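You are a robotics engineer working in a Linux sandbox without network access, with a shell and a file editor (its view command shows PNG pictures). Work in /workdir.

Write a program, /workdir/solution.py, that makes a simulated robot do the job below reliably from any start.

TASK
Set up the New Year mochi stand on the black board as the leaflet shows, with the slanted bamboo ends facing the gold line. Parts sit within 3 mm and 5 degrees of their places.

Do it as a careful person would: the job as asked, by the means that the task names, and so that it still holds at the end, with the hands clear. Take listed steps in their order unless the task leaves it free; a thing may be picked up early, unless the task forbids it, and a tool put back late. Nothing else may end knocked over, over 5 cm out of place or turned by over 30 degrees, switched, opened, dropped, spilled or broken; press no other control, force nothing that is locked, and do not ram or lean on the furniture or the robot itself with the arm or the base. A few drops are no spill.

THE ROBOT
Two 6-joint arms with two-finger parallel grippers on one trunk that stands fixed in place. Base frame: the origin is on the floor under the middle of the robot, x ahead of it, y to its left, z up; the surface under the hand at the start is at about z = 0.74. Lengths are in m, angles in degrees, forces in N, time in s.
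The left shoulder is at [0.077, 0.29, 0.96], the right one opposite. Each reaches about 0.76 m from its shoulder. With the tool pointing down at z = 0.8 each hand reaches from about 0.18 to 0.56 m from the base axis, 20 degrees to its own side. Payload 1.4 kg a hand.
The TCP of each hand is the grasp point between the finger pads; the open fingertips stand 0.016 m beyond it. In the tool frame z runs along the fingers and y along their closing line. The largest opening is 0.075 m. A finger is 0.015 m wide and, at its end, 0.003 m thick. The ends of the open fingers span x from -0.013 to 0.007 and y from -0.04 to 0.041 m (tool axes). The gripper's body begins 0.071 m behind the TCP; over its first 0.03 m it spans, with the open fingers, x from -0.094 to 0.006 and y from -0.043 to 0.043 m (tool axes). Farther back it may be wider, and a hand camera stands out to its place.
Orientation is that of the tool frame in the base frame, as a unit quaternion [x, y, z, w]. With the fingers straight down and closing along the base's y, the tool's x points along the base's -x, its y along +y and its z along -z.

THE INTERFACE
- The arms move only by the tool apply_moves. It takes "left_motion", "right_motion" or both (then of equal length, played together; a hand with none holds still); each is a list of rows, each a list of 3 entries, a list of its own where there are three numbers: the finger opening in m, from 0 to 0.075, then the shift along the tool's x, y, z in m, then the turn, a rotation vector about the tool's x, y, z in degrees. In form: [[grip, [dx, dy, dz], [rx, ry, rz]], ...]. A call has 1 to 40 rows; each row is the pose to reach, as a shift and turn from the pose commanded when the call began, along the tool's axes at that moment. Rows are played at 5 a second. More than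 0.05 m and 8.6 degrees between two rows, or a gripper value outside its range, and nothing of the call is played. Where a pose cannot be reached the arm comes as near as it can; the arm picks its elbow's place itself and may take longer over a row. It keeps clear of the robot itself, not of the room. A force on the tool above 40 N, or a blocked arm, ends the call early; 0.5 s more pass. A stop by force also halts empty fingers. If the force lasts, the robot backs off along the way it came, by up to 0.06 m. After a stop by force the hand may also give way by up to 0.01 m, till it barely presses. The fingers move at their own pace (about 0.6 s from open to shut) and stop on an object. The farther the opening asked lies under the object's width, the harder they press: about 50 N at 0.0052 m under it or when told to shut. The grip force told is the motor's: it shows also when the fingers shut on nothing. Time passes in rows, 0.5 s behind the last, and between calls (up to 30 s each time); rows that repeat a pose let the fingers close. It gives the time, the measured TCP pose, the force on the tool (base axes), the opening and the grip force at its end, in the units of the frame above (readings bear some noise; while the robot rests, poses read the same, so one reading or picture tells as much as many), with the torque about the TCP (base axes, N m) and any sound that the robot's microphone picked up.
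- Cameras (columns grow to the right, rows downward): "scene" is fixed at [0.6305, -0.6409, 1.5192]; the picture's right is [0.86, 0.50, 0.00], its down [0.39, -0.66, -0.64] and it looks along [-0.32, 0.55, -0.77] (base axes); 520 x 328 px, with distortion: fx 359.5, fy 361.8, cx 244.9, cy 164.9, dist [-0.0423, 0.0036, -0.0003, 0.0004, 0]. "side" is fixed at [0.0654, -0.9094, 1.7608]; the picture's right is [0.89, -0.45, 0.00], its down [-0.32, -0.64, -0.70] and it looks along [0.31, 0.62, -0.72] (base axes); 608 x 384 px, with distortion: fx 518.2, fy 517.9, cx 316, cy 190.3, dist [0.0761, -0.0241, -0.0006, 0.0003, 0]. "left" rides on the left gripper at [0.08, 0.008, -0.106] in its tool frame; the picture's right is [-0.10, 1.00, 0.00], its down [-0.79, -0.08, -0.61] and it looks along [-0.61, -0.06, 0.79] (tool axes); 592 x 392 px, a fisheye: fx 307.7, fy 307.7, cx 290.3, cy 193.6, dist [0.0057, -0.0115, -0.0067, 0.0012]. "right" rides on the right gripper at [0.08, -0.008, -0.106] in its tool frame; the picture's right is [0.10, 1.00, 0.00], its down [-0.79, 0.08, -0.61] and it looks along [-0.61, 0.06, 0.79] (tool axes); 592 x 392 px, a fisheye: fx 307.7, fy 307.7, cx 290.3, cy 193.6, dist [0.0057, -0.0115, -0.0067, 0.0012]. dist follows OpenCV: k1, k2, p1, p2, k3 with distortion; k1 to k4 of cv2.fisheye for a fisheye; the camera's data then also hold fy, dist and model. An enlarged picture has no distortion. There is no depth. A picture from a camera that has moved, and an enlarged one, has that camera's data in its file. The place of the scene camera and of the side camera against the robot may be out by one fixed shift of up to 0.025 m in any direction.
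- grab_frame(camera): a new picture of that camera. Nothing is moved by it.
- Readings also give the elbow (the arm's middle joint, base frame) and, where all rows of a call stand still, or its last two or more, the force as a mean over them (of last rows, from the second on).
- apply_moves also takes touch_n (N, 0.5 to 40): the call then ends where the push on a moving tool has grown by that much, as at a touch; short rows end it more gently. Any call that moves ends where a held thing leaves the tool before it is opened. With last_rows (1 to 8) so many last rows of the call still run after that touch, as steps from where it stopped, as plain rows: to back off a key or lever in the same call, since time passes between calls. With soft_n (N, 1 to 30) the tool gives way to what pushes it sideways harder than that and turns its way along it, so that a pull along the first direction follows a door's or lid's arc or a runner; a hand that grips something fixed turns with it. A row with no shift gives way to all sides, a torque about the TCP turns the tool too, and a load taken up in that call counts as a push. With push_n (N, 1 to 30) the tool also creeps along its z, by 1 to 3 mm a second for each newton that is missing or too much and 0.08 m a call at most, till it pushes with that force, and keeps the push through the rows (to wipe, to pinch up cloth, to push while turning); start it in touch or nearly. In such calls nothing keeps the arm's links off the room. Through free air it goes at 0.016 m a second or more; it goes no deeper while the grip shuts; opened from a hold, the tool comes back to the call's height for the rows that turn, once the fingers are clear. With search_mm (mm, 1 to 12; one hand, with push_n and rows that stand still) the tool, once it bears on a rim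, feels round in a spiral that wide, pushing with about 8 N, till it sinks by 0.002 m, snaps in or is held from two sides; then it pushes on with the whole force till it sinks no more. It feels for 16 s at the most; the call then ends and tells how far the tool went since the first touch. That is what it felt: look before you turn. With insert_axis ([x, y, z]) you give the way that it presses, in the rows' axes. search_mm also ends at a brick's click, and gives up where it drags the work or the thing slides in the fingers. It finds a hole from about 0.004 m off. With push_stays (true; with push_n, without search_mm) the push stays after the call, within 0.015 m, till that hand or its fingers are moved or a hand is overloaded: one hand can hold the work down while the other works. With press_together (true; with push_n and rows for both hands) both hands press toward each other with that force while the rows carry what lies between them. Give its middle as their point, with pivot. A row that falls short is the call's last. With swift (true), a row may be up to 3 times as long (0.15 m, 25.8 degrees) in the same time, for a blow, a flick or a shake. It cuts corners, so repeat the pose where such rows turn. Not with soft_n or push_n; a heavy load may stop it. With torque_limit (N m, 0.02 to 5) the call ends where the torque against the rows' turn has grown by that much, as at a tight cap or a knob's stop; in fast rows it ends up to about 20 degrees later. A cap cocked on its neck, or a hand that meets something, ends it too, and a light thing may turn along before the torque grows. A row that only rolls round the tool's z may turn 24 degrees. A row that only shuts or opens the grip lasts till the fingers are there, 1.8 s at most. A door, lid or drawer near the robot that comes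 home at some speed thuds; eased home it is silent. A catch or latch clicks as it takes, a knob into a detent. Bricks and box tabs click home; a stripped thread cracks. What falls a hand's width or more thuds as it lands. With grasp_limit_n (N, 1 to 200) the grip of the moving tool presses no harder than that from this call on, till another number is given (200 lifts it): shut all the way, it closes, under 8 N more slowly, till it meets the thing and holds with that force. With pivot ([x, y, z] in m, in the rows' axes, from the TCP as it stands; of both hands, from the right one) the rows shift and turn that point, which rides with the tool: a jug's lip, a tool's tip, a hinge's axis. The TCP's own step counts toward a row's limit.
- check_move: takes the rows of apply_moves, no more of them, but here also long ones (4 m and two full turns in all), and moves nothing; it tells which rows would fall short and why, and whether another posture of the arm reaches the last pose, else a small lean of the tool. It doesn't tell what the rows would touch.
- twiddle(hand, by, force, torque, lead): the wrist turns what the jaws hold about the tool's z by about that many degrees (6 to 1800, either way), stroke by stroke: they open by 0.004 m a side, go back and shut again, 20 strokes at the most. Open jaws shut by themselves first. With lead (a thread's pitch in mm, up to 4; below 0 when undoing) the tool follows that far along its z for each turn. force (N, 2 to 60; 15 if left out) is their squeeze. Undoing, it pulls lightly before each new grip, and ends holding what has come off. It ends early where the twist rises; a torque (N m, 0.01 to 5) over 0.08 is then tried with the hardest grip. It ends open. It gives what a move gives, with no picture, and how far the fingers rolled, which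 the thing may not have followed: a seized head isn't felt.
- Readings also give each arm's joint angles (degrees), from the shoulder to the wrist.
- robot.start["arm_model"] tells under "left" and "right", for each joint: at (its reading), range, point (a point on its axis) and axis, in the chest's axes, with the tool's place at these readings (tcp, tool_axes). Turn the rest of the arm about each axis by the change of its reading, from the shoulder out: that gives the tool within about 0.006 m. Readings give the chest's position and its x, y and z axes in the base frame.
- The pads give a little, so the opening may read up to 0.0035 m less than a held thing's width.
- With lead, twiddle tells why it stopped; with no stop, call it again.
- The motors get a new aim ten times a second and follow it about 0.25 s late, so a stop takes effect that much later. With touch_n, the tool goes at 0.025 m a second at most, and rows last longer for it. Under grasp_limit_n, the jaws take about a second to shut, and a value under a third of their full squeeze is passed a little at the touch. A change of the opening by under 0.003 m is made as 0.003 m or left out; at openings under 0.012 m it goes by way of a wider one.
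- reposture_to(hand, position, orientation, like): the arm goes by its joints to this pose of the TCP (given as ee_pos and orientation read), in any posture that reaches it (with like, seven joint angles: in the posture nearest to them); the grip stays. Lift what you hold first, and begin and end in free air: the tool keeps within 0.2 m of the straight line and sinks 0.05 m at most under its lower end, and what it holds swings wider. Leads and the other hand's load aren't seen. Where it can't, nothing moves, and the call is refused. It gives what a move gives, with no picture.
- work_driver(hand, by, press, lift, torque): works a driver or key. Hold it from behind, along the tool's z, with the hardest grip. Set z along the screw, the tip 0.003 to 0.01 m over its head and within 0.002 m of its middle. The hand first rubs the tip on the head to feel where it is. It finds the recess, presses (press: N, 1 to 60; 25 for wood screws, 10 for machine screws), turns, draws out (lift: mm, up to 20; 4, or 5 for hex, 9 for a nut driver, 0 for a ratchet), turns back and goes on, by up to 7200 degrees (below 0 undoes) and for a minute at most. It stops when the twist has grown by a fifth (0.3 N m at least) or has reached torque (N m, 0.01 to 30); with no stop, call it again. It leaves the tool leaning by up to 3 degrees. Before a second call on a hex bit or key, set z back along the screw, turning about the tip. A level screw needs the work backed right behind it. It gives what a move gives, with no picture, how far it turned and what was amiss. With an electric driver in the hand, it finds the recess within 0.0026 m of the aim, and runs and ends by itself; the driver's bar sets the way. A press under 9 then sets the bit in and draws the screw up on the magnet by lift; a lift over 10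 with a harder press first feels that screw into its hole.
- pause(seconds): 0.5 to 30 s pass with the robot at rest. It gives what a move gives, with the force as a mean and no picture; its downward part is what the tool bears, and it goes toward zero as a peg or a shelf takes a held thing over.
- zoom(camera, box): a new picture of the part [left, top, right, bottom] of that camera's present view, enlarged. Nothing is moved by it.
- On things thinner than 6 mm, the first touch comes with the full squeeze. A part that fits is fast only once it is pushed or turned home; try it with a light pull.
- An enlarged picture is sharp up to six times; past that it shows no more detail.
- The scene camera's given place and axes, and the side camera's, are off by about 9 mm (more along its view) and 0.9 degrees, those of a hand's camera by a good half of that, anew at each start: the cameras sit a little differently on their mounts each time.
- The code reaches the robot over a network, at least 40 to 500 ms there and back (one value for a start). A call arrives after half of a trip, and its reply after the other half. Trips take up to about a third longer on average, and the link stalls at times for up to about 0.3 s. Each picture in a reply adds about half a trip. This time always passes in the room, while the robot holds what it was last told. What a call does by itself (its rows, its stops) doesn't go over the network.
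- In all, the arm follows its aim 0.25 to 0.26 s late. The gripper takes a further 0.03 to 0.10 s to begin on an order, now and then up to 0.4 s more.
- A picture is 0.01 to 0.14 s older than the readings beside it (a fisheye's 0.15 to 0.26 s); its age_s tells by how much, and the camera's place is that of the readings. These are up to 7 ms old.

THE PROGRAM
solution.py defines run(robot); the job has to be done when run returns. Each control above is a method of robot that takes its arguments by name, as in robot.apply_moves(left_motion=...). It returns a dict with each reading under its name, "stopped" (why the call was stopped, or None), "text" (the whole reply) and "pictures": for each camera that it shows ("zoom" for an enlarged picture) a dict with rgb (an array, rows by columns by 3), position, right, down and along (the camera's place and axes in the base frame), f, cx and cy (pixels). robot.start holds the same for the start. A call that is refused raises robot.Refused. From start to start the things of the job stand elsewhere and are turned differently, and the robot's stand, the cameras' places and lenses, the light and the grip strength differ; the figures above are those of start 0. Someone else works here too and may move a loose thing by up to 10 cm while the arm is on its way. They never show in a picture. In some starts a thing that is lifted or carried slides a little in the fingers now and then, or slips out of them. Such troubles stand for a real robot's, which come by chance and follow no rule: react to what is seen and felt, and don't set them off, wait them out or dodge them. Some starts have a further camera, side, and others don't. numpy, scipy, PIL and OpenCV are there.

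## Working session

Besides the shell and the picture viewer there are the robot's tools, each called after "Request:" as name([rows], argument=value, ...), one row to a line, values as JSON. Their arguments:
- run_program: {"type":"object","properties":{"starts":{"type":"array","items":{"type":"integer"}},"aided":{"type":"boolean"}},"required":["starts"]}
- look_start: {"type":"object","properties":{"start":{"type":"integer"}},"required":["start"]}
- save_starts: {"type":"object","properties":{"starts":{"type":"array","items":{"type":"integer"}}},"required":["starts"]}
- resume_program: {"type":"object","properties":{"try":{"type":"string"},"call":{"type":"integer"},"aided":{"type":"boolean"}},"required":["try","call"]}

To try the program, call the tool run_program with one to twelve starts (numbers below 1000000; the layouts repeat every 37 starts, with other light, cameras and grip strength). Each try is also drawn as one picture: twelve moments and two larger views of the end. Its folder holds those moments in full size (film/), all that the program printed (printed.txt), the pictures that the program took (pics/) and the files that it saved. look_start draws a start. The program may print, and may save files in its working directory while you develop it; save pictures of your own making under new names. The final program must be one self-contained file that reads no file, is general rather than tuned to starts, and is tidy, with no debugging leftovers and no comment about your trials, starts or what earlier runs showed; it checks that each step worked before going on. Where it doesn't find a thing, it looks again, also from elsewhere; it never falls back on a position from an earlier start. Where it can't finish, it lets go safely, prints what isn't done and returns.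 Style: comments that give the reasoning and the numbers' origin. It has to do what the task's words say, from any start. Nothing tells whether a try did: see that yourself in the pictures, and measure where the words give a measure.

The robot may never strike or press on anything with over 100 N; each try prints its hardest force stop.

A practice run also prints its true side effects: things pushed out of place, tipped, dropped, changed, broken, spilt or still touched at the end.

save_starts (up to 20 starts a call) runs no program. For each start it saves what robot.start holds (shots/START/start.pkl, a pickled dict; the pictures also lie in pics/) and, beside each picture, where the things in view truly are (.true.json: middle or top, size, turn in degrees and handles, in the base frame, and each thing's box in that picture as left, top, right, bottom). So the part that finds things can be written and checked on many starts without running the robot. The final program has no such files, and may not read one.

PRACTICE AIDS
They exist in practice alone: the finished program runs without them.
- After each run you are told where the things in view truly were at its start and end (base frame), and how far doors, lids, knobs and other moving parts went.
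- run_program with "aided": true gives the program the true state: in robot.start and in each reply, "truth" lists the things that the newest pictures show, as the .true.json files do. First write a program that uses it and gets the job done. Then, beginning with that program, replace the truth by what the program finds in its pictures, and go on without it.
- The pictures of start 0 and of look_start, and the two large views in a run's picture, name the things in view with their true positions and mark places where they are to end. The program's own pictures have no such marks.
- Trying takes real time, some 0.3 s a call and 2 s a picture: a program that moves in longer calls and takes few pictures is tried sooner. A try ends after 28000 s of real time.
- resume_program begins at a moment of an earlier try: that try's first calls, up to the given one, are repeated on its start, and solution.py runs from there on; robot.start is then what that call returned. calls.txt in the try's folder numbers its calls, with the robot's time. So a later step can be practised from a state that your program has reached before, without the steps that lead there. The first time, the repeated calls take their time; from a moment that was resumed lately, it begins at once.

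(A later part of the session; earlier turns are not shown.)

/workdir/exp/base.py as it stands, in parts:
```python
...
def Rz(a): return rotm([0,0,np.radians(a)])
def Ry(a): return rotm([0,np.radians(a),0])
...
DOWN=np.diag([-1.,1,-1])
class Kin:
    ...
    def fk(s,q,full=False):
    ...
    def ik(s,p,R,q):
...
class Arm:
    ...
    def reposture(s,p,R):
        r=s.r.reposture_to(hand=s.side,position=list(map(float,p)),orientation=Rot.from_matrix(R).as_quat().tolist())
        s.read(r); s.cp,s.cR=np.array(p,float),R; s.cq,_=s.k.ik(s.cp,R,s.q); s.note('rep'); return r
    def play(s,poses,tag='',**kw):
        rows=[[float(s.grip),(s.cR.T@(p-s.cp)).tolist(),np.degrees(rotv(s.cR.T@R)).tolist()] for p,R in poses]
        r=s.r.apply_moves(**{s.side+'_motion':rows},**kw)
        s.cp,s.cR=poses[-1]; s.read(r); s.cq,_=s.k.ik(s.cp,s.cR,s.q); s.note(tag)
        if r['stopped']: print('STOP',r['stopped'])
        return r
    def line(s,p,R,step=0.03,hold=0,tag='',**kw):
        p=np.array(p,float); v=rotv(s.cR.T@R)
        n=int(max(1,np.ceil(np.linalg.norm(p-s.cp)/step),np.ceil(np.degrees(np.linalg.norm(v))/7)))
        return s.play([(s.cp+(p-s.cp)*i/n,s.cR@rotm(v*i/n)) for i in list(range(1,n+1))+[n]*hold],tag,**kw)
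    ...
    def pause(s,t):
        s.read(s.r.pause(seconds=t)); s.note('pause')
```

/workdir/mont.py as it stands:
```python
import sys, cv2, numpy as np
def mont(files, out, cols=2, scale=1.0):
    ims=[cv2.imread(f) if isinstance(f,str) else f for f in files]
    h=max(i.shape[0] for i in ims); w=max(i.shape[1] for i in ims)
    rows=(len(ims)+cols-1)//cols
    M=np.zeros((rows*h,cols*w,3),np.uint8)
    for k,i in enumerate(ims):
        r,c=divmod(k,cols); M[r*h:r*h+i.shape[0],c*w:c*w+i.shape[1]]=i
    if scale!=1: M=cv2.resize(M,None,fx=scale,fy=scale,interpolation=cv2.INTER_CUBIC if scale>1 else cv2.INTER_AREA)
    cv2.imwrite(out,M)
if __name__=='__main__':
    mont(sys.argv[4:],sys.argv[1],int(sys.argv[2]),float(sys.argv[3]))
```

```bash
cd /workdir; ls runs/004_start0; python3 - <<'EOF'
import pickle,numpy as np
np.set_printoptions(precision=2,suppress=True,linewidth=200,formatter={'float':lambda x:f'{x:6.2f}'})
L=pickle.load(open('runs/004_start0/log.pkl','rb'))
q0=L[0]['cq']; print(np.degrees(q0))
for l in L:
    print(f"{l['tag']:6s}{l['r']['time_s']:6.1f}",np.degrees(l['q']-l['cq']),np.degrees(l['q']-q0),l['r']['right_contact_force'])
EOF
```

```text
calls.txt
film
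film.png
log.pkl
pics
printed.txt
solution.py
[ 13.90  33.07  68.62  78.30  90.00  13.90]
rep      1.1 [ -0.64  -0.57   1.67  -0.20   0.33   2.69] [ -0.64  -0.57   1.67  -0.20   0.33   2.69] [-4.9, -0.9, -1.7]
pause    2.1 [ -0.21  -0.51   1.16  -0.20   0.38   0.70] [ -0.21  -0.51   1.16  -0.20   0.38   0.70] [-4.2, -1.7, -2.6]
pause    3.2 [ -0.21  -0.51   1.15  -0.20   0.38   0.70] [ -0.21  -0.51   1.15  -0.20   0.38   0.70] [-4.0, -1.1, -1.1]
pause    4.3 [ -0.21  -0.51   1.14  -0.21   0.38   0.70] [ -0.21  -0.51   1.14  -0.21   0.38   0.70] [-4.4, -1.4, -2.9]
pause    5.4 [ -0.20  -0.48   1.08  -0.18   0.38   0.71] [ -0.20  -0.48   1.08  -0.18   0.38   0.71] [-3.8, -2.0, -1.3]
1        6.1 [ -0.43  -1.26   0.11  -0.82  -0.91  -0.70] [  0.57  -0.26   1.11   0.68   0.59   0.80] [-3.3, -1.7, -0.5]
pause    7.2 [ -0.32  -1.25   0.09  -0.60  -0.63  -0.65] [  0.68  -0.25   1.09   0.90   0.87   0.85] [-3.0, -1.8, 0.1]
pause    9.3 [ -0.27  -1.20   0.07  -0.59  -0.58  -0.62] [  0.73  -0.20   1.07   0.91   0.92   0.88] [-3.2, -0.9, -0.1]
2       10.1 [ -0.08  -1.05  -0.83  -0.85  -0.78  -1.00] [  1.92   0.95   1.17   2.15   2.22   2.00] [-1.1, -0.6, 0.3]
pause   11.2 [ -0.09  -1.04  -0.61  -0.81  -0.50  -0.68] [  1.91   0.96   1.39   2.19   2.50   2.32] [0.5, 0.0, 1.2]
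pause   13.2 [ -0.07  -1.02  -0.55  -0.82  -0.50  -0.71] [  1.93   0.98   1.45   2.18   2.50   2.29] [1.2, 0.1, 2.2]
3       14.0 [ -0.26  -1.21  -0.80  -0.97  -0.81  -0.81] [  2.74   1.79   2.20   3.53   3.69   3.69] [-0.1, -0.3, 0.6]
pause   15.1 [ -0.21  -1.21  -0.71  -0.69  -0.57  -0.62] [  2.79   1.79   2.29   3.81   3.93   3.88] [-0.4, -0.6, 0.7]
pause   17.2 [ -0.21  -1.18  -0.69  -0.67  -0.59  -0.62] [  2.79   1.82   2.31   3.83   3.91   3.88] [0.5, -0.4, 0.8]
3.3     17.9 [ -0.35  -1.28  -0.84  -0.97  -0.71  -0.60] [  2.95   2.02   2.46   3.98   4.24   4.35] [-0.7, -0.4, 1.3]
pause   19.0 [ -0.28  -1.25  -0.82  -0.78  -0.68  -0.56] [  3.02   2.05   2.48   4.17   4.27   4.39] [0.6, -0.4, 2.0]
pause   21.1 [ -0.26  -1.20  -0.75  -0.76  -0.64  -0.59] [  3.04   2.10   2.55   4.19   4.31   4.36] [-0.7, -1.1, 1.6]
3.6     21.9 [ -0.25  -1.09  -0.73  -0.81  -0.71  -0.88] [  3.35   2.51   2.87   4.59   4.69   4.52] [-0.7, 0.1, 0.8]
pause   23.0 [ -0.20  -0.95  -0.71  -0.59  -0.56  -0.83] [  3.40   2.65   2.89   4.81   4.84   4.57] [-1.1, -0.9, 0.1]
pause   25.0 [ -0.20  -0.91  -0.72  -0.58  -0.56  -0.83] [  3.40   2.69   2.88   4.82   4.84   4.57] [-0.3, -1.0, 1.6]
3       25.8 [  0.12  -0.36  -0.12   0.29   0.19  -0.01] [  3.12   2.64   2.88   4.79   4.69   4.49] [-0.3, 0.3, 0.6]
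pause   26.9 [  0.12  -0.36  -0.12   0.29   0.19  -0.01] [  3.12   2.64   2.88   4.79   4.69   4.49] [0.2, 0.7, 0.1]
pause   29.0 [  0.10  -0.36  -0.11   0.28   0.18   0.02] [  3.10   2.64   2.89   4.78   4.68   4.52] [0.7, 0.1, 0.9]
2.5     29.8 [  0.45   0.12   0.39   0.71   0.84   0.65] [  2.95   2.62   2.89   4.46   4.59   4.40] [-0.9, 1.2, -0.2]
pause   30.9 [  0.43   0.13   0.38   0.63   0.74   0.63] [  2.93   2.63   2.88   4.38   4.49   4.38] [-0.9, -0.2, 0.0]
pause   32.9 [  0.40   0.12   0.40   0.58   0.74   0.66] [  2.90   2.62   2.90   4.33   4.49   4.41] [0.5, -0.2, -0.2]
2       33.7 [  0.22   0.64   0.88   0.79   0.79   0.59] [  2.22   2.64   2.88   3.79   3.79   3.59] [-1.5, -0.4, -2.3]
pause   34.8 [  0.22   0.66   0.80   0.80   0.70   0.47] [  2.22   2.66   2.80   3.80   3.70   3.47] [-1.9, 0.0, -1.6]
pause   36.9 [  0.20   0.62   0.80   0.73   0.70   0.51] [  2.20   2.62   2.80   3.73   3.70   3.51] [-1.4, -0.4, -0.2]
1.5     37.6 [  0.40   1.08   1.08   0.79   0.84   0.77] [  1.90   2.58   2.58   3.04   3.09   3.02] [-1.1, -1.3, -0.9]
pause   38.7 [  0.38   1.07   0.99   0.73   0.77   0.65] [  1.88   2.57   2.49   2.98   3.02   2.90] [-0.5, 0.7, -2.6]
pause   40.8 [  0.38   1.06   0.96   0.73   0.77   0.65] [  1.88   2.56   2.46   2.98   3.02   2.90] [-0.7, 0.1, -1.8]
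1       41.6 [  0.40   1.53   0.79   1.01   0.77   0.71] [  1.40   2.53   1.79   2.51   2.27   2.21] [-1.1, 0.2, -1.6]
pause   42.6 [  0.38   1.52   0.59   1.00   0.71   0.59] [  1.38   2.52   1.59   2.50   2.21   2.09] [-1.1, 0.1, -1.0]
pause   44.7 [  0.37   1.54   0.50   1.02   0.71   0.59] [  1.37   2.54   1.50   2.52   2.21   2.09] [-0.7, 0.3, -2.5]
0.5     45.5 [  0.37   1.76   1.01   0.74   0.99   0.76] [  0.87   2.26   1.51   1.49   1.74   1.51] [1.1, 0.6, -1.2]
pause   46.6 [  0.39   1.60   0.98   0.59   0.87   0.65] [  0.89   2.10   1.48   1.34   1.62   1.40] [0.1, 0.1, -1.8]
pause   48.6 [  0.36   1.52   0.98   0.56   0.84   0.64] [  0.86   2.02   1.48   1.31   1.59   1.39] [0.6, 0.6, -1.7]
0       49.4 [  0.30   2.06   0.57   1.07   0.70   0.79] [  0.30   2.06   0.57   1.07   0.70   0.79] [1.0, 0.5, -1.6]
pause   50.5 [  0.24   2.03   0.56   0.98   0.50   0.66] [  0.24   2.03   0.56   0.98   0.50   0.66] [-0.2, 0.7, -2.5]
pause   52.6 [  0.29   2.01   0.47   0.99   0.52   0.68] [  0.29   2.01   0.47   0.99   0.52   0.68] [0.5, 0.6, -1.4]
-0.5    53.4 [  0.53   1.92   0.81   1.08   0.93   1.08] [  0.03   1.42   0.31   0.33   0.18   0.33] [0.0, 0.9, -1.7]
pause   54.4 [  0.31   1.84   0.79   0.86   0.59   0.87] [ -0.19   1.34   0.29   0.11  -0.16   0.12] [-0.9, 0.9, -1.7]
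pause   56.5 [  0.28   1.80   0.75   0.83   0.55   0.80] [ -0.22   1.30   0.25   0.08  -0.20   0.05] [-0.1, 0.4, -1.1]
-1      57.3 [  0.48   1.90   0.70   1.14   1.10   1.20] [ -0.52   0.90  -0.30  -0.36  -0.40  -0.30] [0.1, 0.1, -1.6]
pause   58.4 [  0.32   1.87   0.62   1.01   0.58   0.87] [ -0.68   0.87  -0.38  -0.49  -0.92  -0.63] [0.0, 1.0, -1.7]
pause   60.5 [  0.31   1.86   0.59   1.02   0.58   0.81] [ -0.69   0.86  -0.41  -0.48  -0.92  -0.69] [0.7, 0.3, -2.1]
-1.2    61.2 [  0.50   1.81   0.78   1.02   0.78   0.99] [ -0.70   0.61  -0.42  -0.78  -1.02  -0.81] [0.4, 0.6, -1.8]
pause   62.3 [  0.49   1.80   0.76   1.02   0.83   0.99] [ -0.71   0.60  -0.44  -0.78  -0.97  -0.81] [-1.1, 0.6, -2.5]
pause   64.4 [  0.48   1.82   0.69   1.05   0.83   0.93] [ -0.72   0.62  -0.51  -0.75  -0.97  -0.87] [-0.3, 0.5, -1.9]
-1.4    65.4 [  0.56   1.34   0.86   0.49   0.83   0.97] [ -0.84  -0.06  -0.54  -1.61  -1.27  -1.13] [0.6, 1.2, -0.8]
pause   66.5 [  0.37   1.34   0.88   0.49   0.61   0.78] [ -1.03  -0.06  -0.52  -1.61  -1.49  -1.32] [-0.1, 0.4, -0.8]
pause   68.5 [  0.33   1.34   0.80   0.49   0.60   0.71] [ -1.07  -0.06  -0.60  -1.61  -1.50  -1.39] [-0.5, 1.7, -2.1]
-1      69.3 [  0.03   0.95   0.38  -0.02   0.10   0.21] [ -0.97  -0.05  -0.62  -1.52  -1.40  -1.29] [-0.3, -0.9, -1.2]
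pause   70.4 [  0.06   0.95   0.38  -0.02   0.11   0.22] [ -0.94  -0.05  -0.62  -1.52  -1.39  -1.28] [-1.3, -1.2, -1.9]
pause   72.5 [  0.06   0.95   0.30  -0.01   0.12   0.21] [ -0.94  -0.05  -0.70  -1.51  -1.38  -1.29] [-1.6, -0.3, -1.6]
-0.5    73.3 [ -0.22   0.44  -0.10  -0.75  -0.54  -0.54] [ -0.72  -0.06  -0.60  -1.50  -1.29  -1.29] [1.3, -0.9, -0.1]
pause   74.3 [ -0.22   0.44  -0.10  -0.75  -0.54  -0.54] [ -0.72  -0.06  -0.60  -1.50  -1.29  -1.29] [0.1, -0.5, 1.2]
pause   76.4 [ -0.22   0.44  -0.13  -0.69  -0.54  -0.54] [ -0.72  -0.06  -0.63  -1.44  -1.29  -1.29] [0.7, 0.9, -0.1]
0       77.2 [ -0.54  -0.01  -0.63  -0.38  -0.80  -1.00] [ -0.54  -0.01  -0.63  -0.38  -0.80  -1.00] [-0.1, -0.6, -0.6]
pause   78.3 [ -0.40  -0.01  -0.65  -0.21  -0.71  -0.93] [ -0.40  -0.01  -0.65  -0.21  -0.71  -0.93] [0.1, -0.8, -0.2]
pause   80.3 [ -0.39  -0.01  -0.65  -0.21  -0.71  -0.93] [ -0.39  -0.01  -0.65  -0.21  -0.71  -0.93] [-1.4, -1.4, 0.0]
0.5     81.1 [ -0.39  -0.47  -1.14  -0.38  -0.89  -1.13] [  0.11   0.03  -0.64   0.37  -0.14  -0.38] [0.2, -0.3, 1.1]
pause   82.2 [ -0.36  -0.50  -1.13  -0.24  -0.74  -1.00] [  0.14   0.00  -0.63   0.51   0.01  -0.25] [1.0, -0.4, 0.6]
pause   84.3 [ -0.33  -0.47  -1.11  -0.21  -0.74  -0.99] [  0.17   0.03  -0.61   0.54   0.01  -0.24] [-0.2, 0.4, 1.2]
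1       85.0 [ -0.44  -1.00  -0.59  -0.87  -0.81  -0.76] [  0.56   0.00   0.41   0.63   0.69   0.74] [1.8, 0.0, 0.3]
pause   86.1 [ -0.41  -0.99  -0.51  -0.87  -0.71  -0.63] [  0.59   0.01   0.49   0.63   0.79   0.87] [2.3, 0.6, 1.0]
pause   88.2 [ -0.42  -0.97  -0.49  -0.84  -0.73  -0.59] [  0.58   0.03   0.51   0.66   0.77   0.91] [0.6, 0.3, 0.2]
1.5     89.1 [ -0.53  -1.41  -0.80  -0.81  -0.72  -0.88] [  0.97   0.09   0.70   1.44   1.53   1.37] [0.3, -0.7, 1.9]
pause   90.2 [ -0.50  -1.43  -0.44  -0.83  -0.67  -0.75] [  1.00   0.07   1.06   1.42   1.58   1.50] [0.0, 0.2, 0.9]
pause   92.2 [ -0.49  -1.42  -0.42  -0.83  -0.67  -0.75] [  1.01   0.08   1.08   1.42   1.58   1.50] [0.9, -0.8, 1.6]
2       93.0 [ -0.39  -1.37  -0.81  -0.80  -0.69  -0.82] [  1.61   0.63   1.19   2.20   2.31   2.18] [1.1, 0.4, 1.1]
pause   94.1 [ -0.37  -1.31  -0.75  -0.70  -0.56  -0.70] [  1.63   0.69   1.25   2.30   2.44   2.30] [0.3, -0.1, 0.9]
pause   96.2 [ -0.36  -1.27  -0.73  -0.72  -0.52  -0.69] [  1.64   0.73   1.27   2.28   2.48   2.31] [1.0, -0.1, 1.2]
2.2     96.9 [ -0.52  -1.22  -0.76  -0.70  -0.76  -0.76] [  1.68   0.98   1.44   2.60   2.54   2.54] [1.0, -0.6, 1.2]
pause   98.0 [ -0.50  -1.22  -0.74  -0.69  -0.70  -0.69] [  1.70   0.98   1.46   2.61   2.60   2.61] [0.1, -0.7, 1.4]
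pause  100.1 [ -0.47  -1.18  -0.72  -0.68  -0.71  -0.73] [  1.73   1.02   1.48   2.62   2.59   2.57] [-0.5, -0.3, 0.3]
2.4    100.9 [ -0.21  -1.13  -0.84  -0.70  -0.60  -0.80] [  2.19   1.27   1.56   2.90   3.00   2.80] [0.0, -0.9, 1.5]
pause  101.9 [ -0.18  -1.11  -0.82  -0.69  -0.46  -0.78] [  2.22   1.29   1.58   2.91   3.14   2.82] [-0.2, -0.5, 1.3]
pause  104.0 [ -0.18  -1.07  -0.61  -0.68  -0.50  -0.62] [  2.22   1.33   1.79   2.92   3.10   2.98] [0.6, 0.6, 1.2]
2.6    105.0 [ -0.40  -1.28  -0.72  -0.69  -0.80  -0.77] [  2.20   1.32   1.88   3.21   3.10   3.13] [0.7, 0.0, 2.6]
pause  106.1 [ -0.40  -1.26  -0.60  -0.69  -0.82  -0.77] [  2.20   1.34   2.00   3.21   3.08   3.13] [0.2, 0.5, 1.0]
pause  108.2 [ -0.39  -1.29  -0.52  -0.70  -0.82  -0.76] [  2.21   1.31   2.08   3.20   3.08   3.14] [0.0, 0.1, 1.6]
-3     109.5 [  0.40   1.13   1.49   0.78   1.36   1.35] [ -2.60  -1.87  -1.51  -3.72  -3.14  -3.15] [0.9, 0.4, -1.4]
pause  110.6 [  0.42   1.15   1.40   0.53   0.78   1.00] [ -2.58  -1.85  -1.60  -3.97  -3.72  -3.50] [0.4, 1.1, -2.3]
pause  112.7 [  0.39   1.12   1.37   0.50   0.79   1.04] [ -2.61  -1.88  -1.63  -4.00  -3.71  -3.46] [-0.2, -1.3, -1.4]
0      113.7 [ -0.24  -1.43  -0.99  -0.99  -0.99  -1.17] [ -0.24  -1.43  -0.99  -0.99  -0.99  -1.17] [-0.1, 0.2, 1.3]
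pause  114.8 [ -0.25  -0.96  -0.89  -0.17  -0.59  -0.76] [ -0.25  -0.96  -0.89  -0.17  -0.59  -0.76] [-2.4, -0.4, 0.4]
pause  116.8 [ -0.24  -0.99  -0.83  -0.20  -0.59  -0.75] [ -0.24  -0.99  -0.83  -0.20  -0.59  -0.75] [-2.6, -0.5, 1.1]
```

```bash
cd /workdir; cat > tmp/ws.py <<'EOF'
import sys; sys.path.insert(0,'exp')
from base import *
np.set_printoptions(precision=4,suppress=True,linewidth=200)
st=pickle.load(open('shots/0/start.pkl','rb'))
for side in('left','right'):
    k=Kin(st['arm_model'][side])
    p,R,ax,pt=k.fk(np.radians([0,0,90,90,90,0]),True)
    print(side,p,'\n',R,'\n',ax,'\n',pt)
k=Kin(st['arm_model']['right'])
q0=np.radians([0,30,70,80,90,0])
for tilt in (0,10,20,30):
  print('tilt',tilt)
  for z in (0.75,0.8,0.85,0.9,0.95,1.0,1.05,1.1):
    ok=[x for x in np.arange(0.1,0.9,0.005) if k.ik(np.array([x,-0.3,z]),Ry(-tilt)@DOWN,q0)[1]]
    print(z,(round(min(ok)-0.06,3),round(max(ok)-0.06,3)) if ok else None,end='; ')
  print()
EOF
python3 tmp/ws.py
```

```text
left [0.281  0.3    1.0437] 
 [[-1.     -0.0001 -0.0001]
 [-0.0001  1.     -0.    ]
 [ 0.0001 -0.     -1.    ]] 
 [[ 0.      0.     -1.    ]
 [ 0.      1.      0.    ]
 [ 0.      1.      0.    ]
 [ 0.      1.     -0.    ]
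 [ 1.      0.     -0.0001]
 [ 0.0001  0.      1.    ]] 
 [[0.06   0.3    0.9191]
 [0.08   0.3    0.96  ]
 [0.08   0.3    1.224 ]
 [0.325  0.2999 1.284 ]
 [0.3645 0.3    1.21  ]
 [0.3249 0.3    1.1747]]
right [ 0.281  -0.2999  1.0437] 
 [[-1.     -0.     -0.    ]
 [-0.      1.      0.0001]
 [ 0.      0.0001 -1.    ]] 
 [[ 0.  0.  1.]
 [ 0.  1.  0.]
 [ 0.  1.  0.]
 [ 0.  1. -0.]
 [-1.  0.  0.]
 [-0.  0. -1.]] 
 [[ 0.06   -0.3     0.9191]
 [ 0.08   -0.2999  0.96  ]
 [ 0.08   -0.3     1.2241]
 [ 0.325  -0.2999  1.284 ]
 [ 0.3645 -0.3     1.21  ]
 [ 0.3249 -0.3     1.1747]]
tilt 0
0.75 (np.float64(0.06), np.float64(0.49)); 0.8 (np.float64(0.04), np.float64(0.485)); 0.85 (np.float64(0.04), np.float64(0.47)); 0.9 (np.float64(0.04), np.float64(0.45)); 0.95 (np.float64(0.04), np.float64(0.415)); 1.0 (np.float64(0.095), np.float64(0.35)); 1.05 None; 1.1 None; 
tilt 10
0.75 (np.float64(0.1), np.float64(0.53)); 0.8 (np.float64(0.04), np.float64(0.525)); 0.85 (np.float64(0.04), np.float64(0.515)); 0.9 (np.float64(0.04), np.float64(0.5)); 0.95 (np.float64(0.04), np.float64(0.475)); 1.0 (np.float64(0.075), np.float64(0.435)); 1.05 (np.float64(0.145), np.float64(0.36)); 1.1 None; 
tilt 20
0.75 (np.float64(0.145), np.float64(0.575)); 0.8 (np.float64(0.09), np.float64(0.57)); 0.85 (np.float64(0.04), np.float64(0.56)); 0.9 (np.float64(0.04), np.float64(0.54)); 0.95 (np.float64(0.04), np.float64(0.52)); 1.0 (np.float64(0.06), np.float64(0.49)); 1.05 (np.float64(0.105), np.float64(0.445)); 1.1 (np.float64(0.185), np.float64(0.365)); 
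tilt 30
0.75 (np.float64(0.185), np.float64(0.615)); 0.8 (np.float64(0.155), np.float64(0.61)); 0.85 (np.float64(0.065), np.float64(0.6)); 0.9 (np.float64(0.04), np.float64(0.585)); 0.95 (np.float64(0.04), np.float64(0.565)); 1.0 (np.float64(0.05), np.float64(0.54)); 1.05 (np.float64(0.075), np.float64(0.505)); 1.1 (np.float64(0.125), np.float64(0.46)); 
```

```bash
cd /workdir; cat >> exp/base.py <<'EOF'
def proj(pic,P):
    P=np.atleast_2d(P)-pic['position']; c=P@np.array([pic['right'],pic['down'],pic['along']]).T
    return np.c_[pic['cx']+pic['f']*c[:,0]/c[:,2],pic['cy']+pic['f']*c[:,1]/c[:,2]]
def zoom_at(robot,cam,P,half):
    pic=robot.start['pictures'][cam]; u,v=proj(pic,P)[0]; H,W=pic['rgb'].shape[:2]
    h=half*pic['f']/np.linalg.norm(P-pic['position']); w=h*W/H
    return robot.zoom(camera=cam,box=[int(max(0,u-w)),int(max(0,v-h)),int(min(W,u+w)),int(min(H,v+h))])
def jpath(a,q,deg=6):
    n=int(np.ceil(np.abs(np.degrees(q-a.cq)).max()/deg*1.6))+1; q0=a.cq.copy()
    P=[a.k.fk(q0+(q-q0)*i/n) for i in range(1,n+1)]
    for i in range(0,n,40): a.play(P[i:i+40])
    a.cq=q.copy()
EOF
cat > exp/e2.py <<'EOF'
def run(robot):
    a=Arm(robot,'right'); b=Arm(robot,'left')
    b.reposture([0.25,0.5,1.0],Rz(40)@DOWN)
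    a.reposture([0.33,-0.25,1.0],DOWN)
    sc=robot.start['pictures']['scene']
    P=np.array([0.50,-0.22,1.05])
    for name,g in (('y',0.075),('y',0.0),('x',0.0),('x',0.075)):
        a.grip=g
        c=P-0.07*np.array([0.86,0.5,0]); v=c-sc['position']; v/=np.linalg.norm(v)
        z=np.cross(v,[0,0,1]); z/=np.linalg.norm(z)
        if name=='y': y=v; x=np.cross(y,z)
        else: x=v; y=np.cross(z,x)
        R=np.c_[x,y,z]; q,ok=a.k.ik(P,R,a.cq); print(np.degrees(q),ok)
        jpath(a,q); a.pause(2)
        r=zoom_at(robot,'scene',c,0.13); r=zoom_at(robot,'scene',P-0.03*z,0.06); zoom_at(robot,'side',c,0.13); robot.grab_frame(camera='right')
    pickle.dump(a.log,open('log.pkl','wb'))
EOF
cat exp/base.py exp/e2.py > solution.py
```

```text
(no output)
```

Request:
run_program(starts=[0])

```text
start 0: the program ran to its end; ended at 31 s after 26 calls; force stops 0; side effects: none; picture: runs/005_start0/film.png
truly, at the start (base frame, m): wooden pedestal middle [0.487, 0.238, 0.764], turned 9.0 degrees; offering dish middle [0.378, 0.134, 0.753], turned -95.0 degrees; large round mochi middle [0.344, -0.281, 0.751], turned -64.0 degrees; small round mochi middle [0.45, -0.319, 0.749], turned 103.0 degrees; little orange middle [0.328, -0.056, 0.752], turned 90.0 degrees; paper fan middle [0.547, -0.341, 0.827], turned -122.0 degrees; bamboo posy middle [0.321, 0.301, 0.791], turned -132.0 degrees; bamboo posy middle [0.347, -0.435, 0.791], turned -126.0 degrees; lacquer board middle [0.458, -0.095, 0.756], turned -90.0 degrees
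truly, at the end (base frame, m): wooden pedestal middle [0.487, 0.238, 0.764], turned 9.0 degrees; offering dish middle [0.378, 0.134, 0.753], turned -95.0 degrees; large round mochi middle [0.344, -0.281, 0.751], turned -64.0 degrees; small round mochi middle [0.45, -0.319, 0.749], turned 103.0 degrees; little orange middle [0.328, -0.056, 0.752], turned 90.0 degrees; paper fan middle [0.547, -0.341, 0.827], turned -122.0 degrees; bamboo posy middle [0.321, 0.301, 0.791], turned -132.0 degrees; bamboo posy middle [0.347, -0.435, 0.791], turned -126.0 degrees; thumb nut middle [0.352, 0.535, 0.749], turned 90.0 degrees; thumb nut middle [0.352, 0.615, 0.749], turned 90.0 degrees; wooden pusher middle [0.442, 0.515, 0.768], turned 90.0 degrees; wooden pusher middle [0.442, 0.6, 0.768], turned 90.0 degrees; stone holder middle [0.548, -0.342, 0.757], turned -122.0 degrees; lacquer board middle [0.458, -0.095, 0.756], turned -90.0 degrees; mochi stand leaflet middle [0.727, -0.188, 0.873], turned -87.0 degrees; wooden pusher middle [0.522, 0.565, 0.768], turned 90.0 degrees
[  7.27473063  -4.94308638 143.33341921 -48.39307133  70.97898477
 -47.4626801 ] True
[  7.27473063  -4.94308638 143.33341921 -48.39307133  70.97898477
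 -47.4626801 ] True
[ -3.82485146   0.44711741 137.49791981 -47.94647263  59.87860888
  42.53690987] True
[ -3.82485146   0.44711741 137.49791981 -47.94647263  59.87860888
  42.53690987] True
```

```bash
cd /workdir; python3 mont.py tmp/a.png 4 0.85 $(ls runs/005_start0/pics/*.png | grep -v /000_)
```

```text
(no output)
```

View /workdir/tmp/a.png

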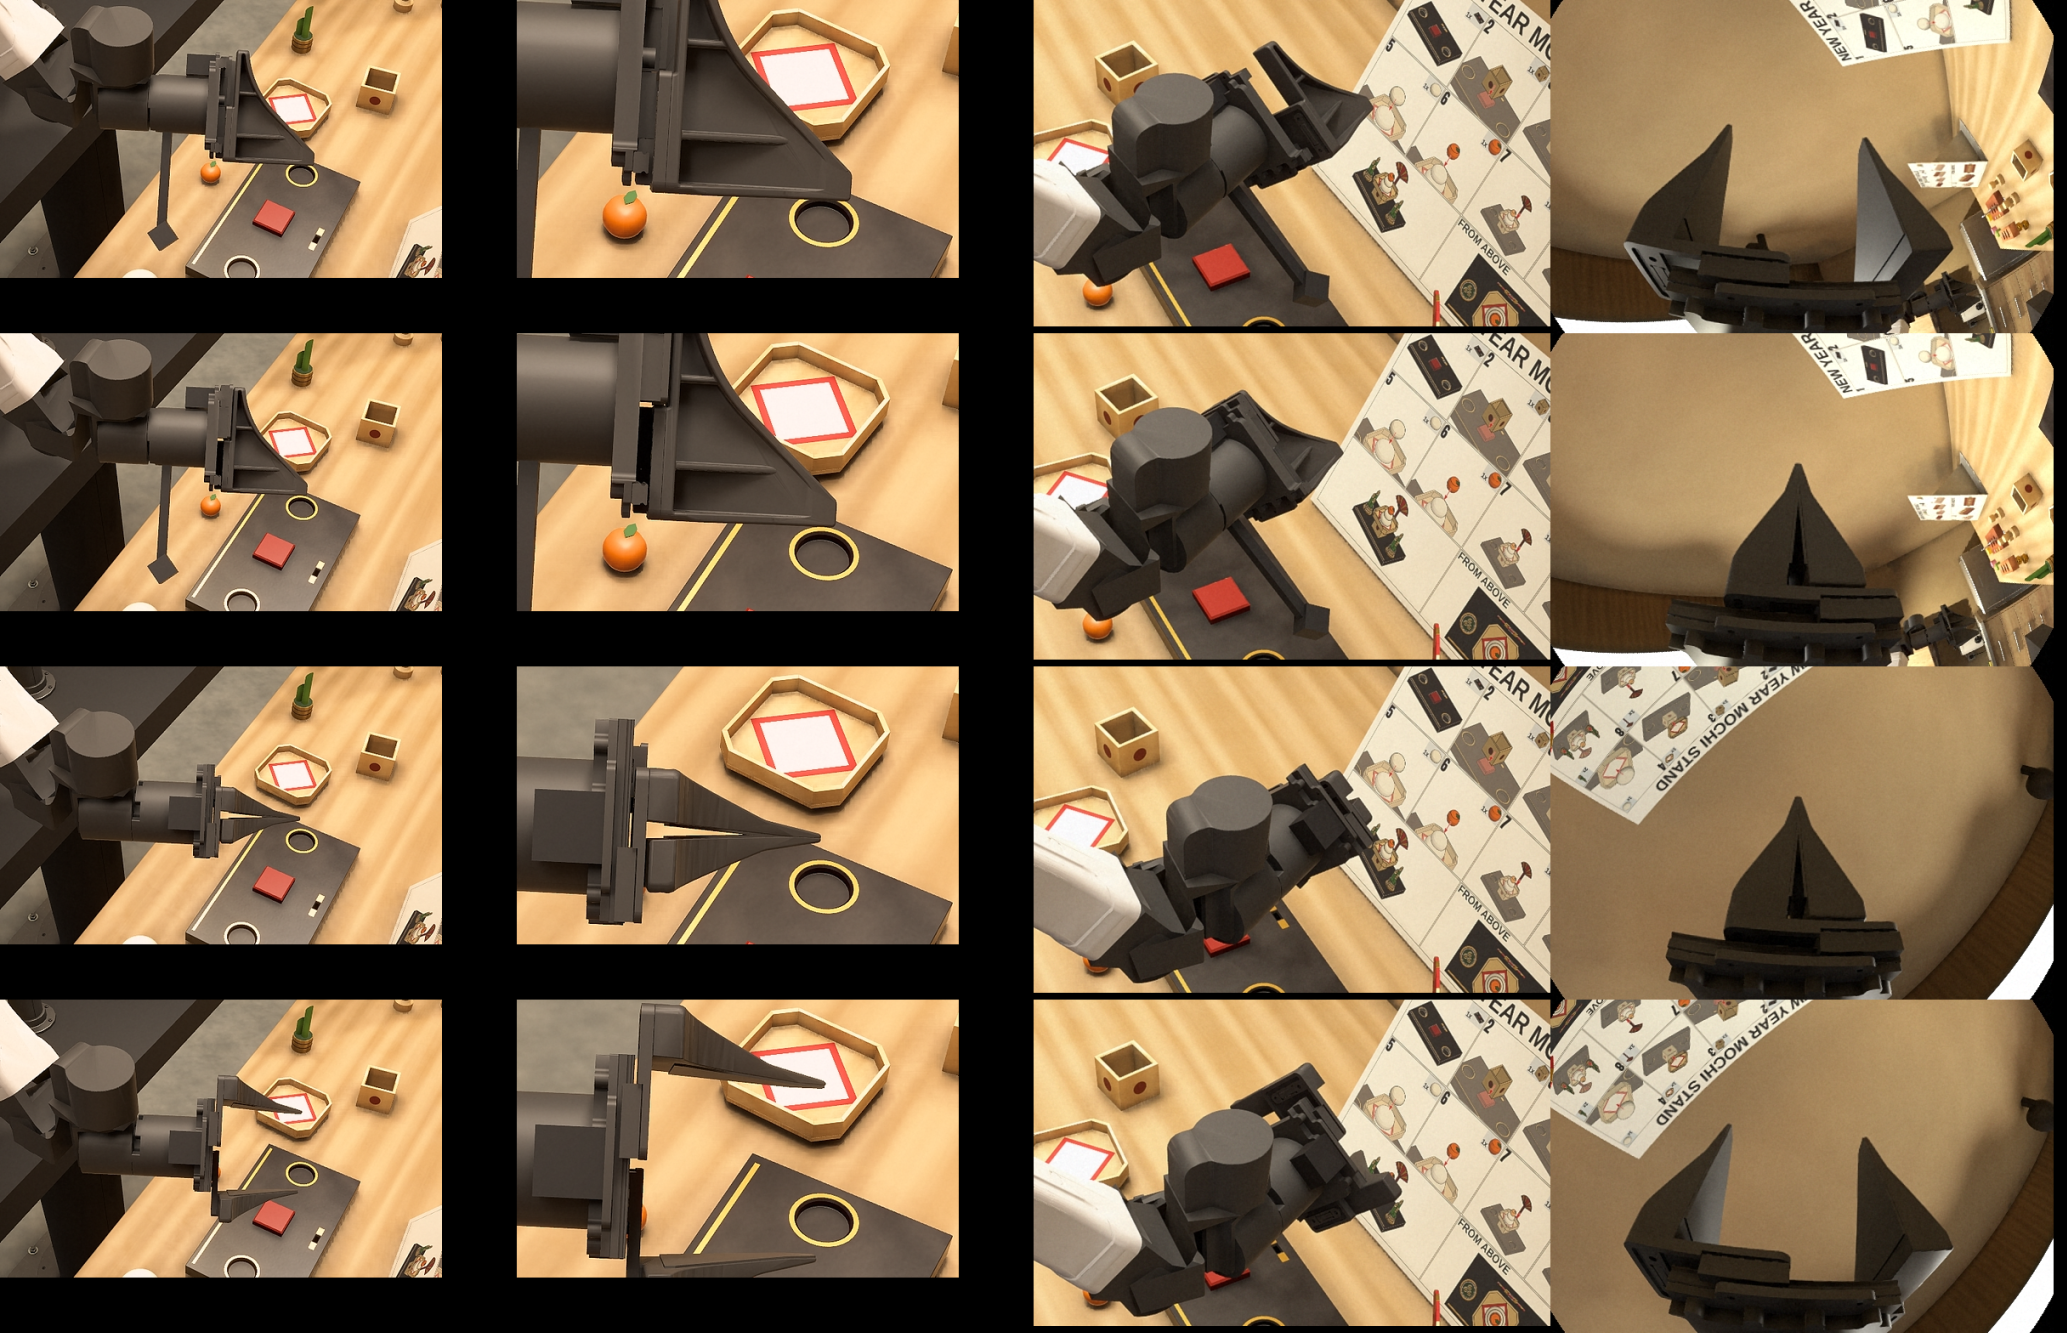

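```bash
cd /workdir; ls runs/005_start0/pics/*.png | tr '\n' ' '; cat > tmp/g.py <<'EOF'
import sys; sys.path.insert(0,'exp'); sys.path.insert(0,'.')
from base import *
import cv2, json
from mont import mont
L=pickle.load(open('runs/005_start0/log.pkl','rb'))
P=[l for l in L if l['tag']=='pause']
import glob
Z=sorted(glob.glob('runs/005_start0/pics/*zoom.png'))
out=[]
for k,(l,ax) in enumerate(zip(P,(0,0,1,1))):
    if k==0: continue
    p=np.array(l['r']['right_ee_pos']); R=Rot.from_quat(l['r']['right_orientation']).as_matrix()
    f=Z[3*k]; pic={a:np.array(b) for a,b in json.load(open(f[:-3]+'json')).items()}; im=cv2.imread(f)
    im=(255*(im/255.)**0.6).astype(np.uint8)
    s=3500
    zz,aa=np.meshgrid(np.arange(-0.22,0.04,1/s),np.arange(-0.13,0.11,1/s))
    T=np.zeros(zz.shape+(3,)); T[...,2]=zz; T[...,ax]=aa
    if ax==1: T[...,0]=np.clip(zz,-0.07,0)*1.1
    uv=proj(pic,T.reshape(-1,3)@R.T+p).reshape(zz.shape+(2,)).astype(np.float32)
    o=cv2.remap(im,uv[...,0],uv[...,1],cv2.INTER_CUBIC)
    for z in np.arange(-0.22,0.04,0.02):
        u=int((z+0.22)*s); cv2.line(o,(u,0),(u,2000),(0,255,0),1); cv2.putText(o,f'{z*1000:.0f}',(u+2,12),0,0.4,(0,255,255))
    for z in np.arange(-0.12,0.11,0.02):
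        u=int((z+0.13)*s); cv2.line(o,(0,u),(2000,u),(0,255,0),1); cv2.putText(o,f'{z*1000:.0f}',(2,u-2),0,0.4,(0,255,255))
    out.append(o)
mont(out[:2],'tmp/a.png',2)
EOF
python3 tmp/g.py
```

```text
runs/005_start0/pics/000_left.png runs/005_start0/pics/000_right.png runs/005_start0/pics/000_scene.png runs/005_start0/pics/000_side.png runs/005_start0/pics/006_zoom.png runs/005_start0/pics/007_zoom.png runs/005_start0/pics/008_zoom.png runs/005_start0/pics/009_right.png runs/005_start0/pics/013_zoom.png runs/005_start0/pics/014_zoom.png runs/005_start0/pics/015_zoom.png runs/005_start0/pics/016_right.png runs/005_start0/pics/020_zoom.png runs/005_start0/pics/021_zoom.png runs/005_start0/pics/022_zoom.png runs/005_start0/pics/023_right.png runs/005_start0/pics/027_zoom.png runs/005_start0/pics/028_zoom.png runs/005_start0/pics/029_zoom.png runs/005_start0/pics/030_right.png 
```

View /workdir/tmp/a.png

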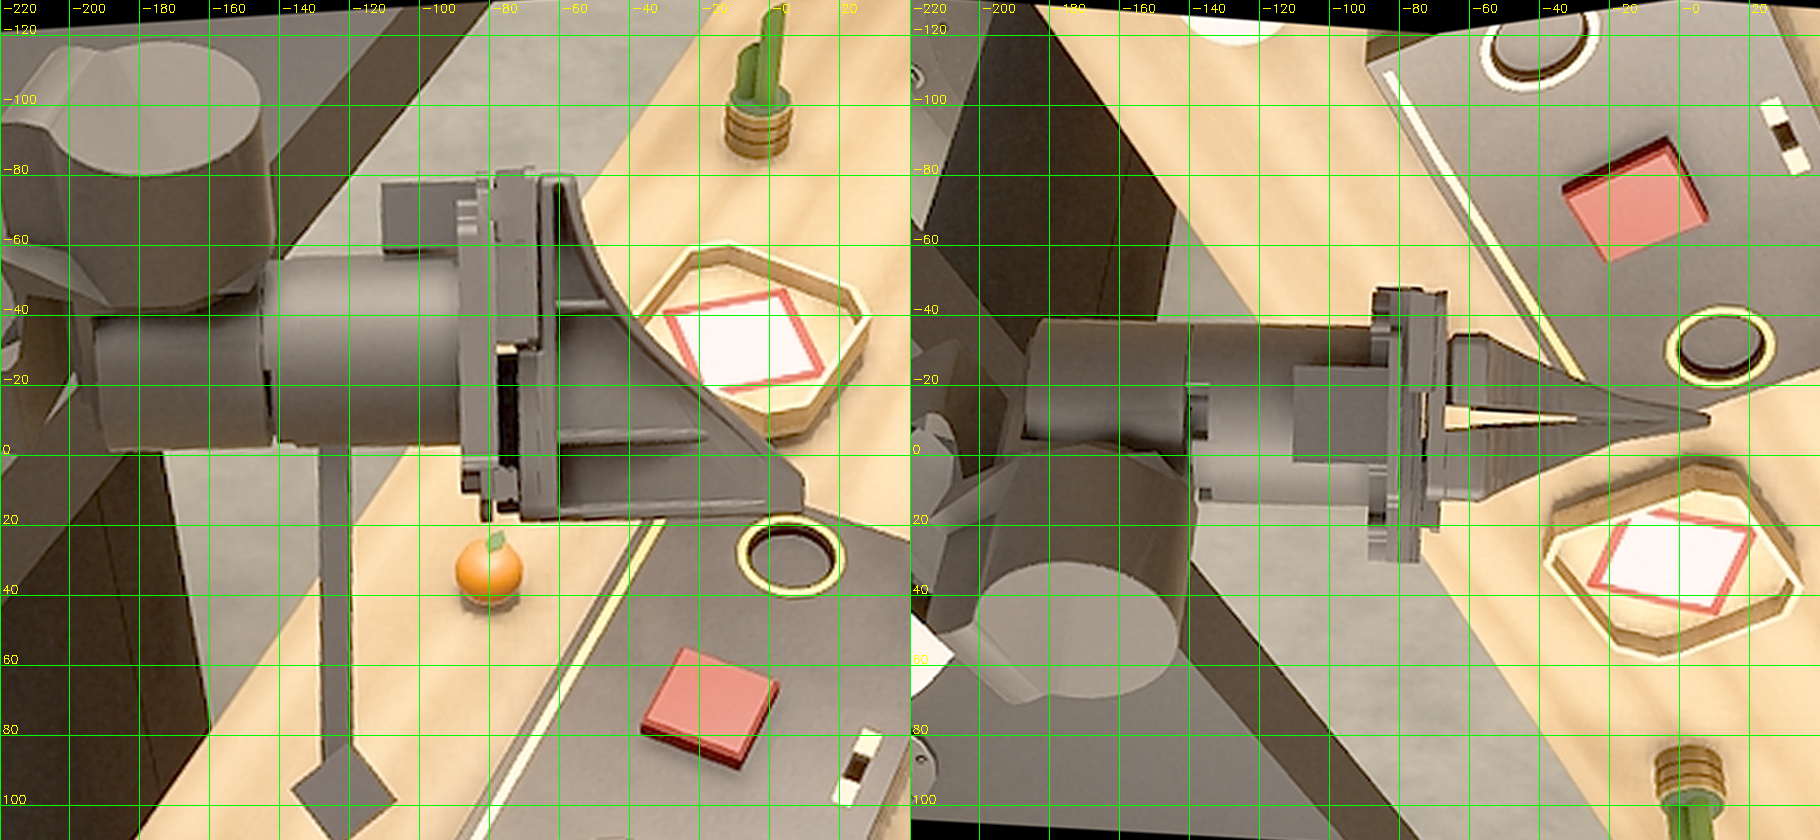

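```bash
cd /workdir; cat >> exp/base.py <<'EOF'
SHOTS=[]
def shoot(a,tag,box=None):
    r=a.r.grab_frame(camera=a.side) if box is None else a.r.zoom(camera=a.side,box=box)
    pic=list(r['pictures'].values())[0]
    SHOTS.append(dict(tag=tag,side=a.side,pic=pic,q=a.q.copy(),cq=a.cq.copy(),p=a.p,R=a.R,w=a.w,F=a.F))
    return pic
CAMP={'left':np.array([0.08,0.008,-0.106]),'right':np.array([0.08,-0.008,-0.106])}
def view_pose(a,target,yaw,tilt,dist,off=20):
    # tool pose whose camera sees target 'off' degrees from the tool z
    R=Rz(yaw)@Ry(-tilt)@DOWN
    d=R@np.array([-np.sin(np.radians(off)),0,np.cos(np.radians(off))])
    return target-d*dist-R@CAMP[a.side],R
def truth(robot,name):
    return [t for t in robot.start['truth'] if t['name']==name]
EOF
cat > exp/e3.py <<'EOF'
def run(robot):
    A={s:Arm(robot,s) for s in('left','right')}
    B=np.array(truth(robot,'lacquer board')[0]['centre']); B[2]=0.76
    rng=np.random.default_rng(1)
    park={'left':([0.22,0.52,1.0],Rz(50)@DOWN),'right':([0.22,-0.52,1.0],Rz(-50)@DOWN)}
    for s in A: A[s].reposture(*park[s])
    for s,a in A.items():
        sg=1 if s=='right' else -1
        n=0
        while n<22:
            yaw=sg*rng.uniform(-60,110); tilt=rng.uniform(-15,40); dist=rng.uniform(0.22,0.42)
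            p,R=view_pose(a,B+rng.uniform(-0.03,0.03,3)*[1,1,0],yaw,tilt,dist,rng.uniform(15,25))
            q,ok=a.k.ik(p,R,np.radians([20,30,80,60,90,0]))
            if not ok or p[2]<0.93 or p[0]>0.5 or p[0]<0.2 or (np.minimum(q-a.k.rng[:,0],a.k.rng[:,1]-q)<0.06).any(): continue
            path=[a.k.fk(a.cq+(q-a.cq)*t)[0] for t in np.linspace(0,1,10)]
            if min(x[2] for x in path)<0.925 or max(x[0] for x in path)>0.52: continue
            jpath(a,q); a.pause(1.5); shoot(a,'board'); n+=1
        shoot(a,'fingers',[180,100,400,246])
        a.grip=0.0; a.line(a.cp,a.cR,hold=5); shoot(a,'closed'); a.grip=0.075
        jpath(a,a.k.ik(np.array(park[s][0]),park[s][1],np.radians([20,30,80,60,90,0]))[0])
    for cam in('scene','side'):
        for dy in(-0.08,0,0.08): 
            SHOTS.append(dict(tag='fixed',side=cam,pic=zoom_at(robot,cam,B+[0,dy,0],0.08)['pictures']['zoom']))
    pickle.dump((SHOTS,robot.start['arm_model'],robot.start['truth']),open('shots.pkl','wb'))
EOF
cat exp/base.py exp/e3.py > solution.py
```

```text
(no output)
```

Request:
run_program(starts=[0,2,3], aided=true)

```text
start 0: the program ran to its end; ended at 313 s after 149 calls; force stops 0; side effects: none; picture: runs/006_start0/film.png
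truly, at the start (base frame, m): wooden pedestal middle [0.487, 0.238, 0.764], turned 9.0 degrees; offering dish middle [0.378, 0.134, 0.753], turned -95.0 degrees; large round mochi middle [0.344, -0.281, 0.751], turned -64.0 degrees; small round mochi middle [0.45, -0.319, 0.749], turned 103.0 degrees; little orange middle [0.328, -0.056, 0.752], turned 90.0 degrees; paper fan middle [0.547, -0.341, 0.827], turned -122.0 degrees; bamboo posy middle [0.321, 0.301, 0.791], turned -132.0 degrees; bamboo posy middle [0.347, -0.435, 0.791], turned -126.0 degrees; lacquer board middle [0.458, -0.095, 0.756], turned -90.0 degrees
truly, at the end (base frame, m): wooden pedestal middle [0.487, 0.238, 0.764], turned 9.0 degrees; offering dish middle [0.378, 0.134, 0.753], turned -95.0 degrees; large round mochi middle [0.344, -0.281, 0.751], turned -64.0 degrees; small round mochi middle [0.45, -0.319, 0.749], turned 103.0 degrees; little orange middle [0.328, -0.056, 0.752], turned 90.0 degrees; paper fan middle [0.547, -0.341, 0.827], turned -122.0 degrees; bamboo posy middle [0.321, 0.301, 0.791], turned -132.0 degrees; bamboo posy middle [0.347, -0.435, 0.791], turned -126.0 degrees; thumb nut middle [0.352, 0.535, 0.749], turned 90.0 degrees; thumb nut middle [0.352, 0.615, 0.749], turned 90.0 degrees; wooden pusher middle [0.442, 0.515, 0.768], turned 90.0 degrees; wooden pusher middle [0.442, 0.6, 0.768], turned 90.0 degrees; teacup lid middle [0.32, -0.74, 0.755], turned 90.0 degrees; wooden pusher middle [0.522, 0.565, 0.768], turned 90.0 degrees; blue teacup middle [0.29, -0.85, 0.773], turned 90.0 degrees; wooden saucer middle [0.42, -0.83, 0.748], turned 90.0 degrees

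start 2: the program ran to its end; ended at 329 s after 148 calls; force stops 0; side effects: none; picture: runs/006_start2/film.png
truly, at the start (base frame, m): wooden pedestal middle [0.414, 0.216, 0.764], turned 93.0 degrees; offering dish middle [0.543, 0.242, 0.753], turned 86.0 degrees; large round mochi middle [0.354, -0.107, 0.751], turned -61.0 degrees; small round mochi middle [0.388, -0.354, 0.749], turned 46.0 degrees; little orange middle [0.363, 0.053, 0.752], turned -117.0 degrees; paper fan middle [0.526, -0.325, 0.827], turned -96.0 degrees; bamboo posy middle [0.5, 0.365, 0.791], turned 110.0 degrees; bamboo posy middle [0.467, -0.446, 0.791], turned 104.0 degrees; stone holder middle [0.528, -0.325, 0.757], turned -96.0 degrees; teacup lid middle [0.37, -0.69, 0.755], turned 90.0 degrees; lacquer board middle [0.508, -0.045, 0.756], turned -90.0 degrees; thumb nut middle [0.402, 0.585, 0.749], turned 90.0 degrees; wooden pusher middle [0.492, 0.565, 0.768], turned 90.0 degrees; blue teacup middle [0.34, -0.8, 0.773], turned 90.0 degrees
truly, at the end (base frame, m): wooden pedestal middle [0.414, 0.216, 0.764], turned 93.0 degrees; offering dish middle [0.543, 0.242, 0.753], turned 86.0 degrees; large round mochi middle [0.354, -0.107, 0.751], turned -61.0 degrees; small round mochi middle [0.388, -0.354, 0.749], turned 46.0 degrees; little orange middle [0.363, 0.053, 0.752], turned -117.0 degrees; paper fan middle [0.526, -0.325, 0.827], turned -96.0 degrees; bamboo posy middle [0.5, 0.365, 0.791], turned 110.0 degrees; bamboo posy middle [0.467, -0.446, 0.791], turned 104.0 degrees; thumb nut middle [0.402, 0.585, 0.749], turned 90.0 degrees; teacup lid middle [0.37, -0.69, 0.755], turned 90.0 degrees; thumb nut middle [0.402, 0.665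, 0.749], turned 90.0 degrees; wooden pusher middle [0.492, 0.565, 0.768], turned 90.0 degrees; blue teacup middle [0.34, -0.8, 0.773], turned 90.0 degrees; wooden pusher middle [0.492, 0.65, 0.768], turned 90.0 degrees; wooden saucer middle [0.47, -0.78, 0.748], turned 90.0 degrees; wooden pusher middle [0.572, 0.615, 0.768], turned 90.0 degrees

start 3: the program ran to its end; ended at 306 s after 148 calls; force stops 0; side effects: none; picture: runs/006_start3/film.png
truly, at the start (base frame, m): wooden pedestal middle [0.399, 0.427, 0.764], turned 128.0 degrees; offering dish middle [0.565, 0.303, 0.753], turned -111.0 degrees; large round mochi middle [0.35, -0.227, 0.751], turned 178.0 degrees; small round mochi middle [0.606, -0.316, 0.749], turned 107.0 degrees; little orange middle [0.314, 0.037, 0.752], turned -41.0 degrees; paper fan middle [0.493, -0.302, 0.827], turned -117.0 degrees; bamboo posy middle [0.389, 0.219, 0.791], turned -6.0 degrees; bamboo posy middle [0.316, -0.107, 0.791], turned 9.0 degrees; lacquer board middle [0.458, 0.005, 0.756], turned -90.0 degrees; stone holder middle [0.494, -0.303, 0.757], turned -117.0 degrees; wooden pusher middle [0.442, 0.615, 0.768], turned 90.0 degrees; thumb nut middle [0.352, 0.635, 0.749], turned 90.0 degrees
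truly, at the end (base frame, m): wooden pedestal middle [0.399, 0.427, 0.764], turned 128.0 degrees; offering dish middle [0.565, 0.303, 0.753], turned -111.0 degrees; large round mochi middle [0.35, -0.227, 0.751], turned 178.0 degrees; small round mochi middle [0.606, -0.316, 0.749], turned 107.0 degrees; little orange middle [0.314, 0.037, 0.752], turned -41.0 degrees; paper fan middle [0.493, -0.302, 0.827], turned -117.0 degrees; bamboo posy middle [0.389, 0.219, 0.791], turned -6.0 degrees; bamboo posy middle [0.316, -0.107, 0.791], turned 9.0 degrees; teacup lid middle [0.32, -0.64, 0.755], turned 90.0 degrees; thumb nut middle [0.352, 0.635, 0.749], turned 90.0 degrees; blue teacup middle [0.29, -0.75, 0.773], turned 90.0 degrees; wooden pusher middle [0.442, 0.615, 0.768], turned 90.0 degrees; thumb nut middle [0.352, 0.715, 0.749], turned 90.0 degrees; wooden pusher middle [0.442, 0.7, 0.768], turned 90.0 degrees; wooden saucer middle [0.42, -0.73, 0.748], turned 90.0 degrees; wooden pusher middle [0.522, 0.665, 0.768], turned 90.0 degrees
```

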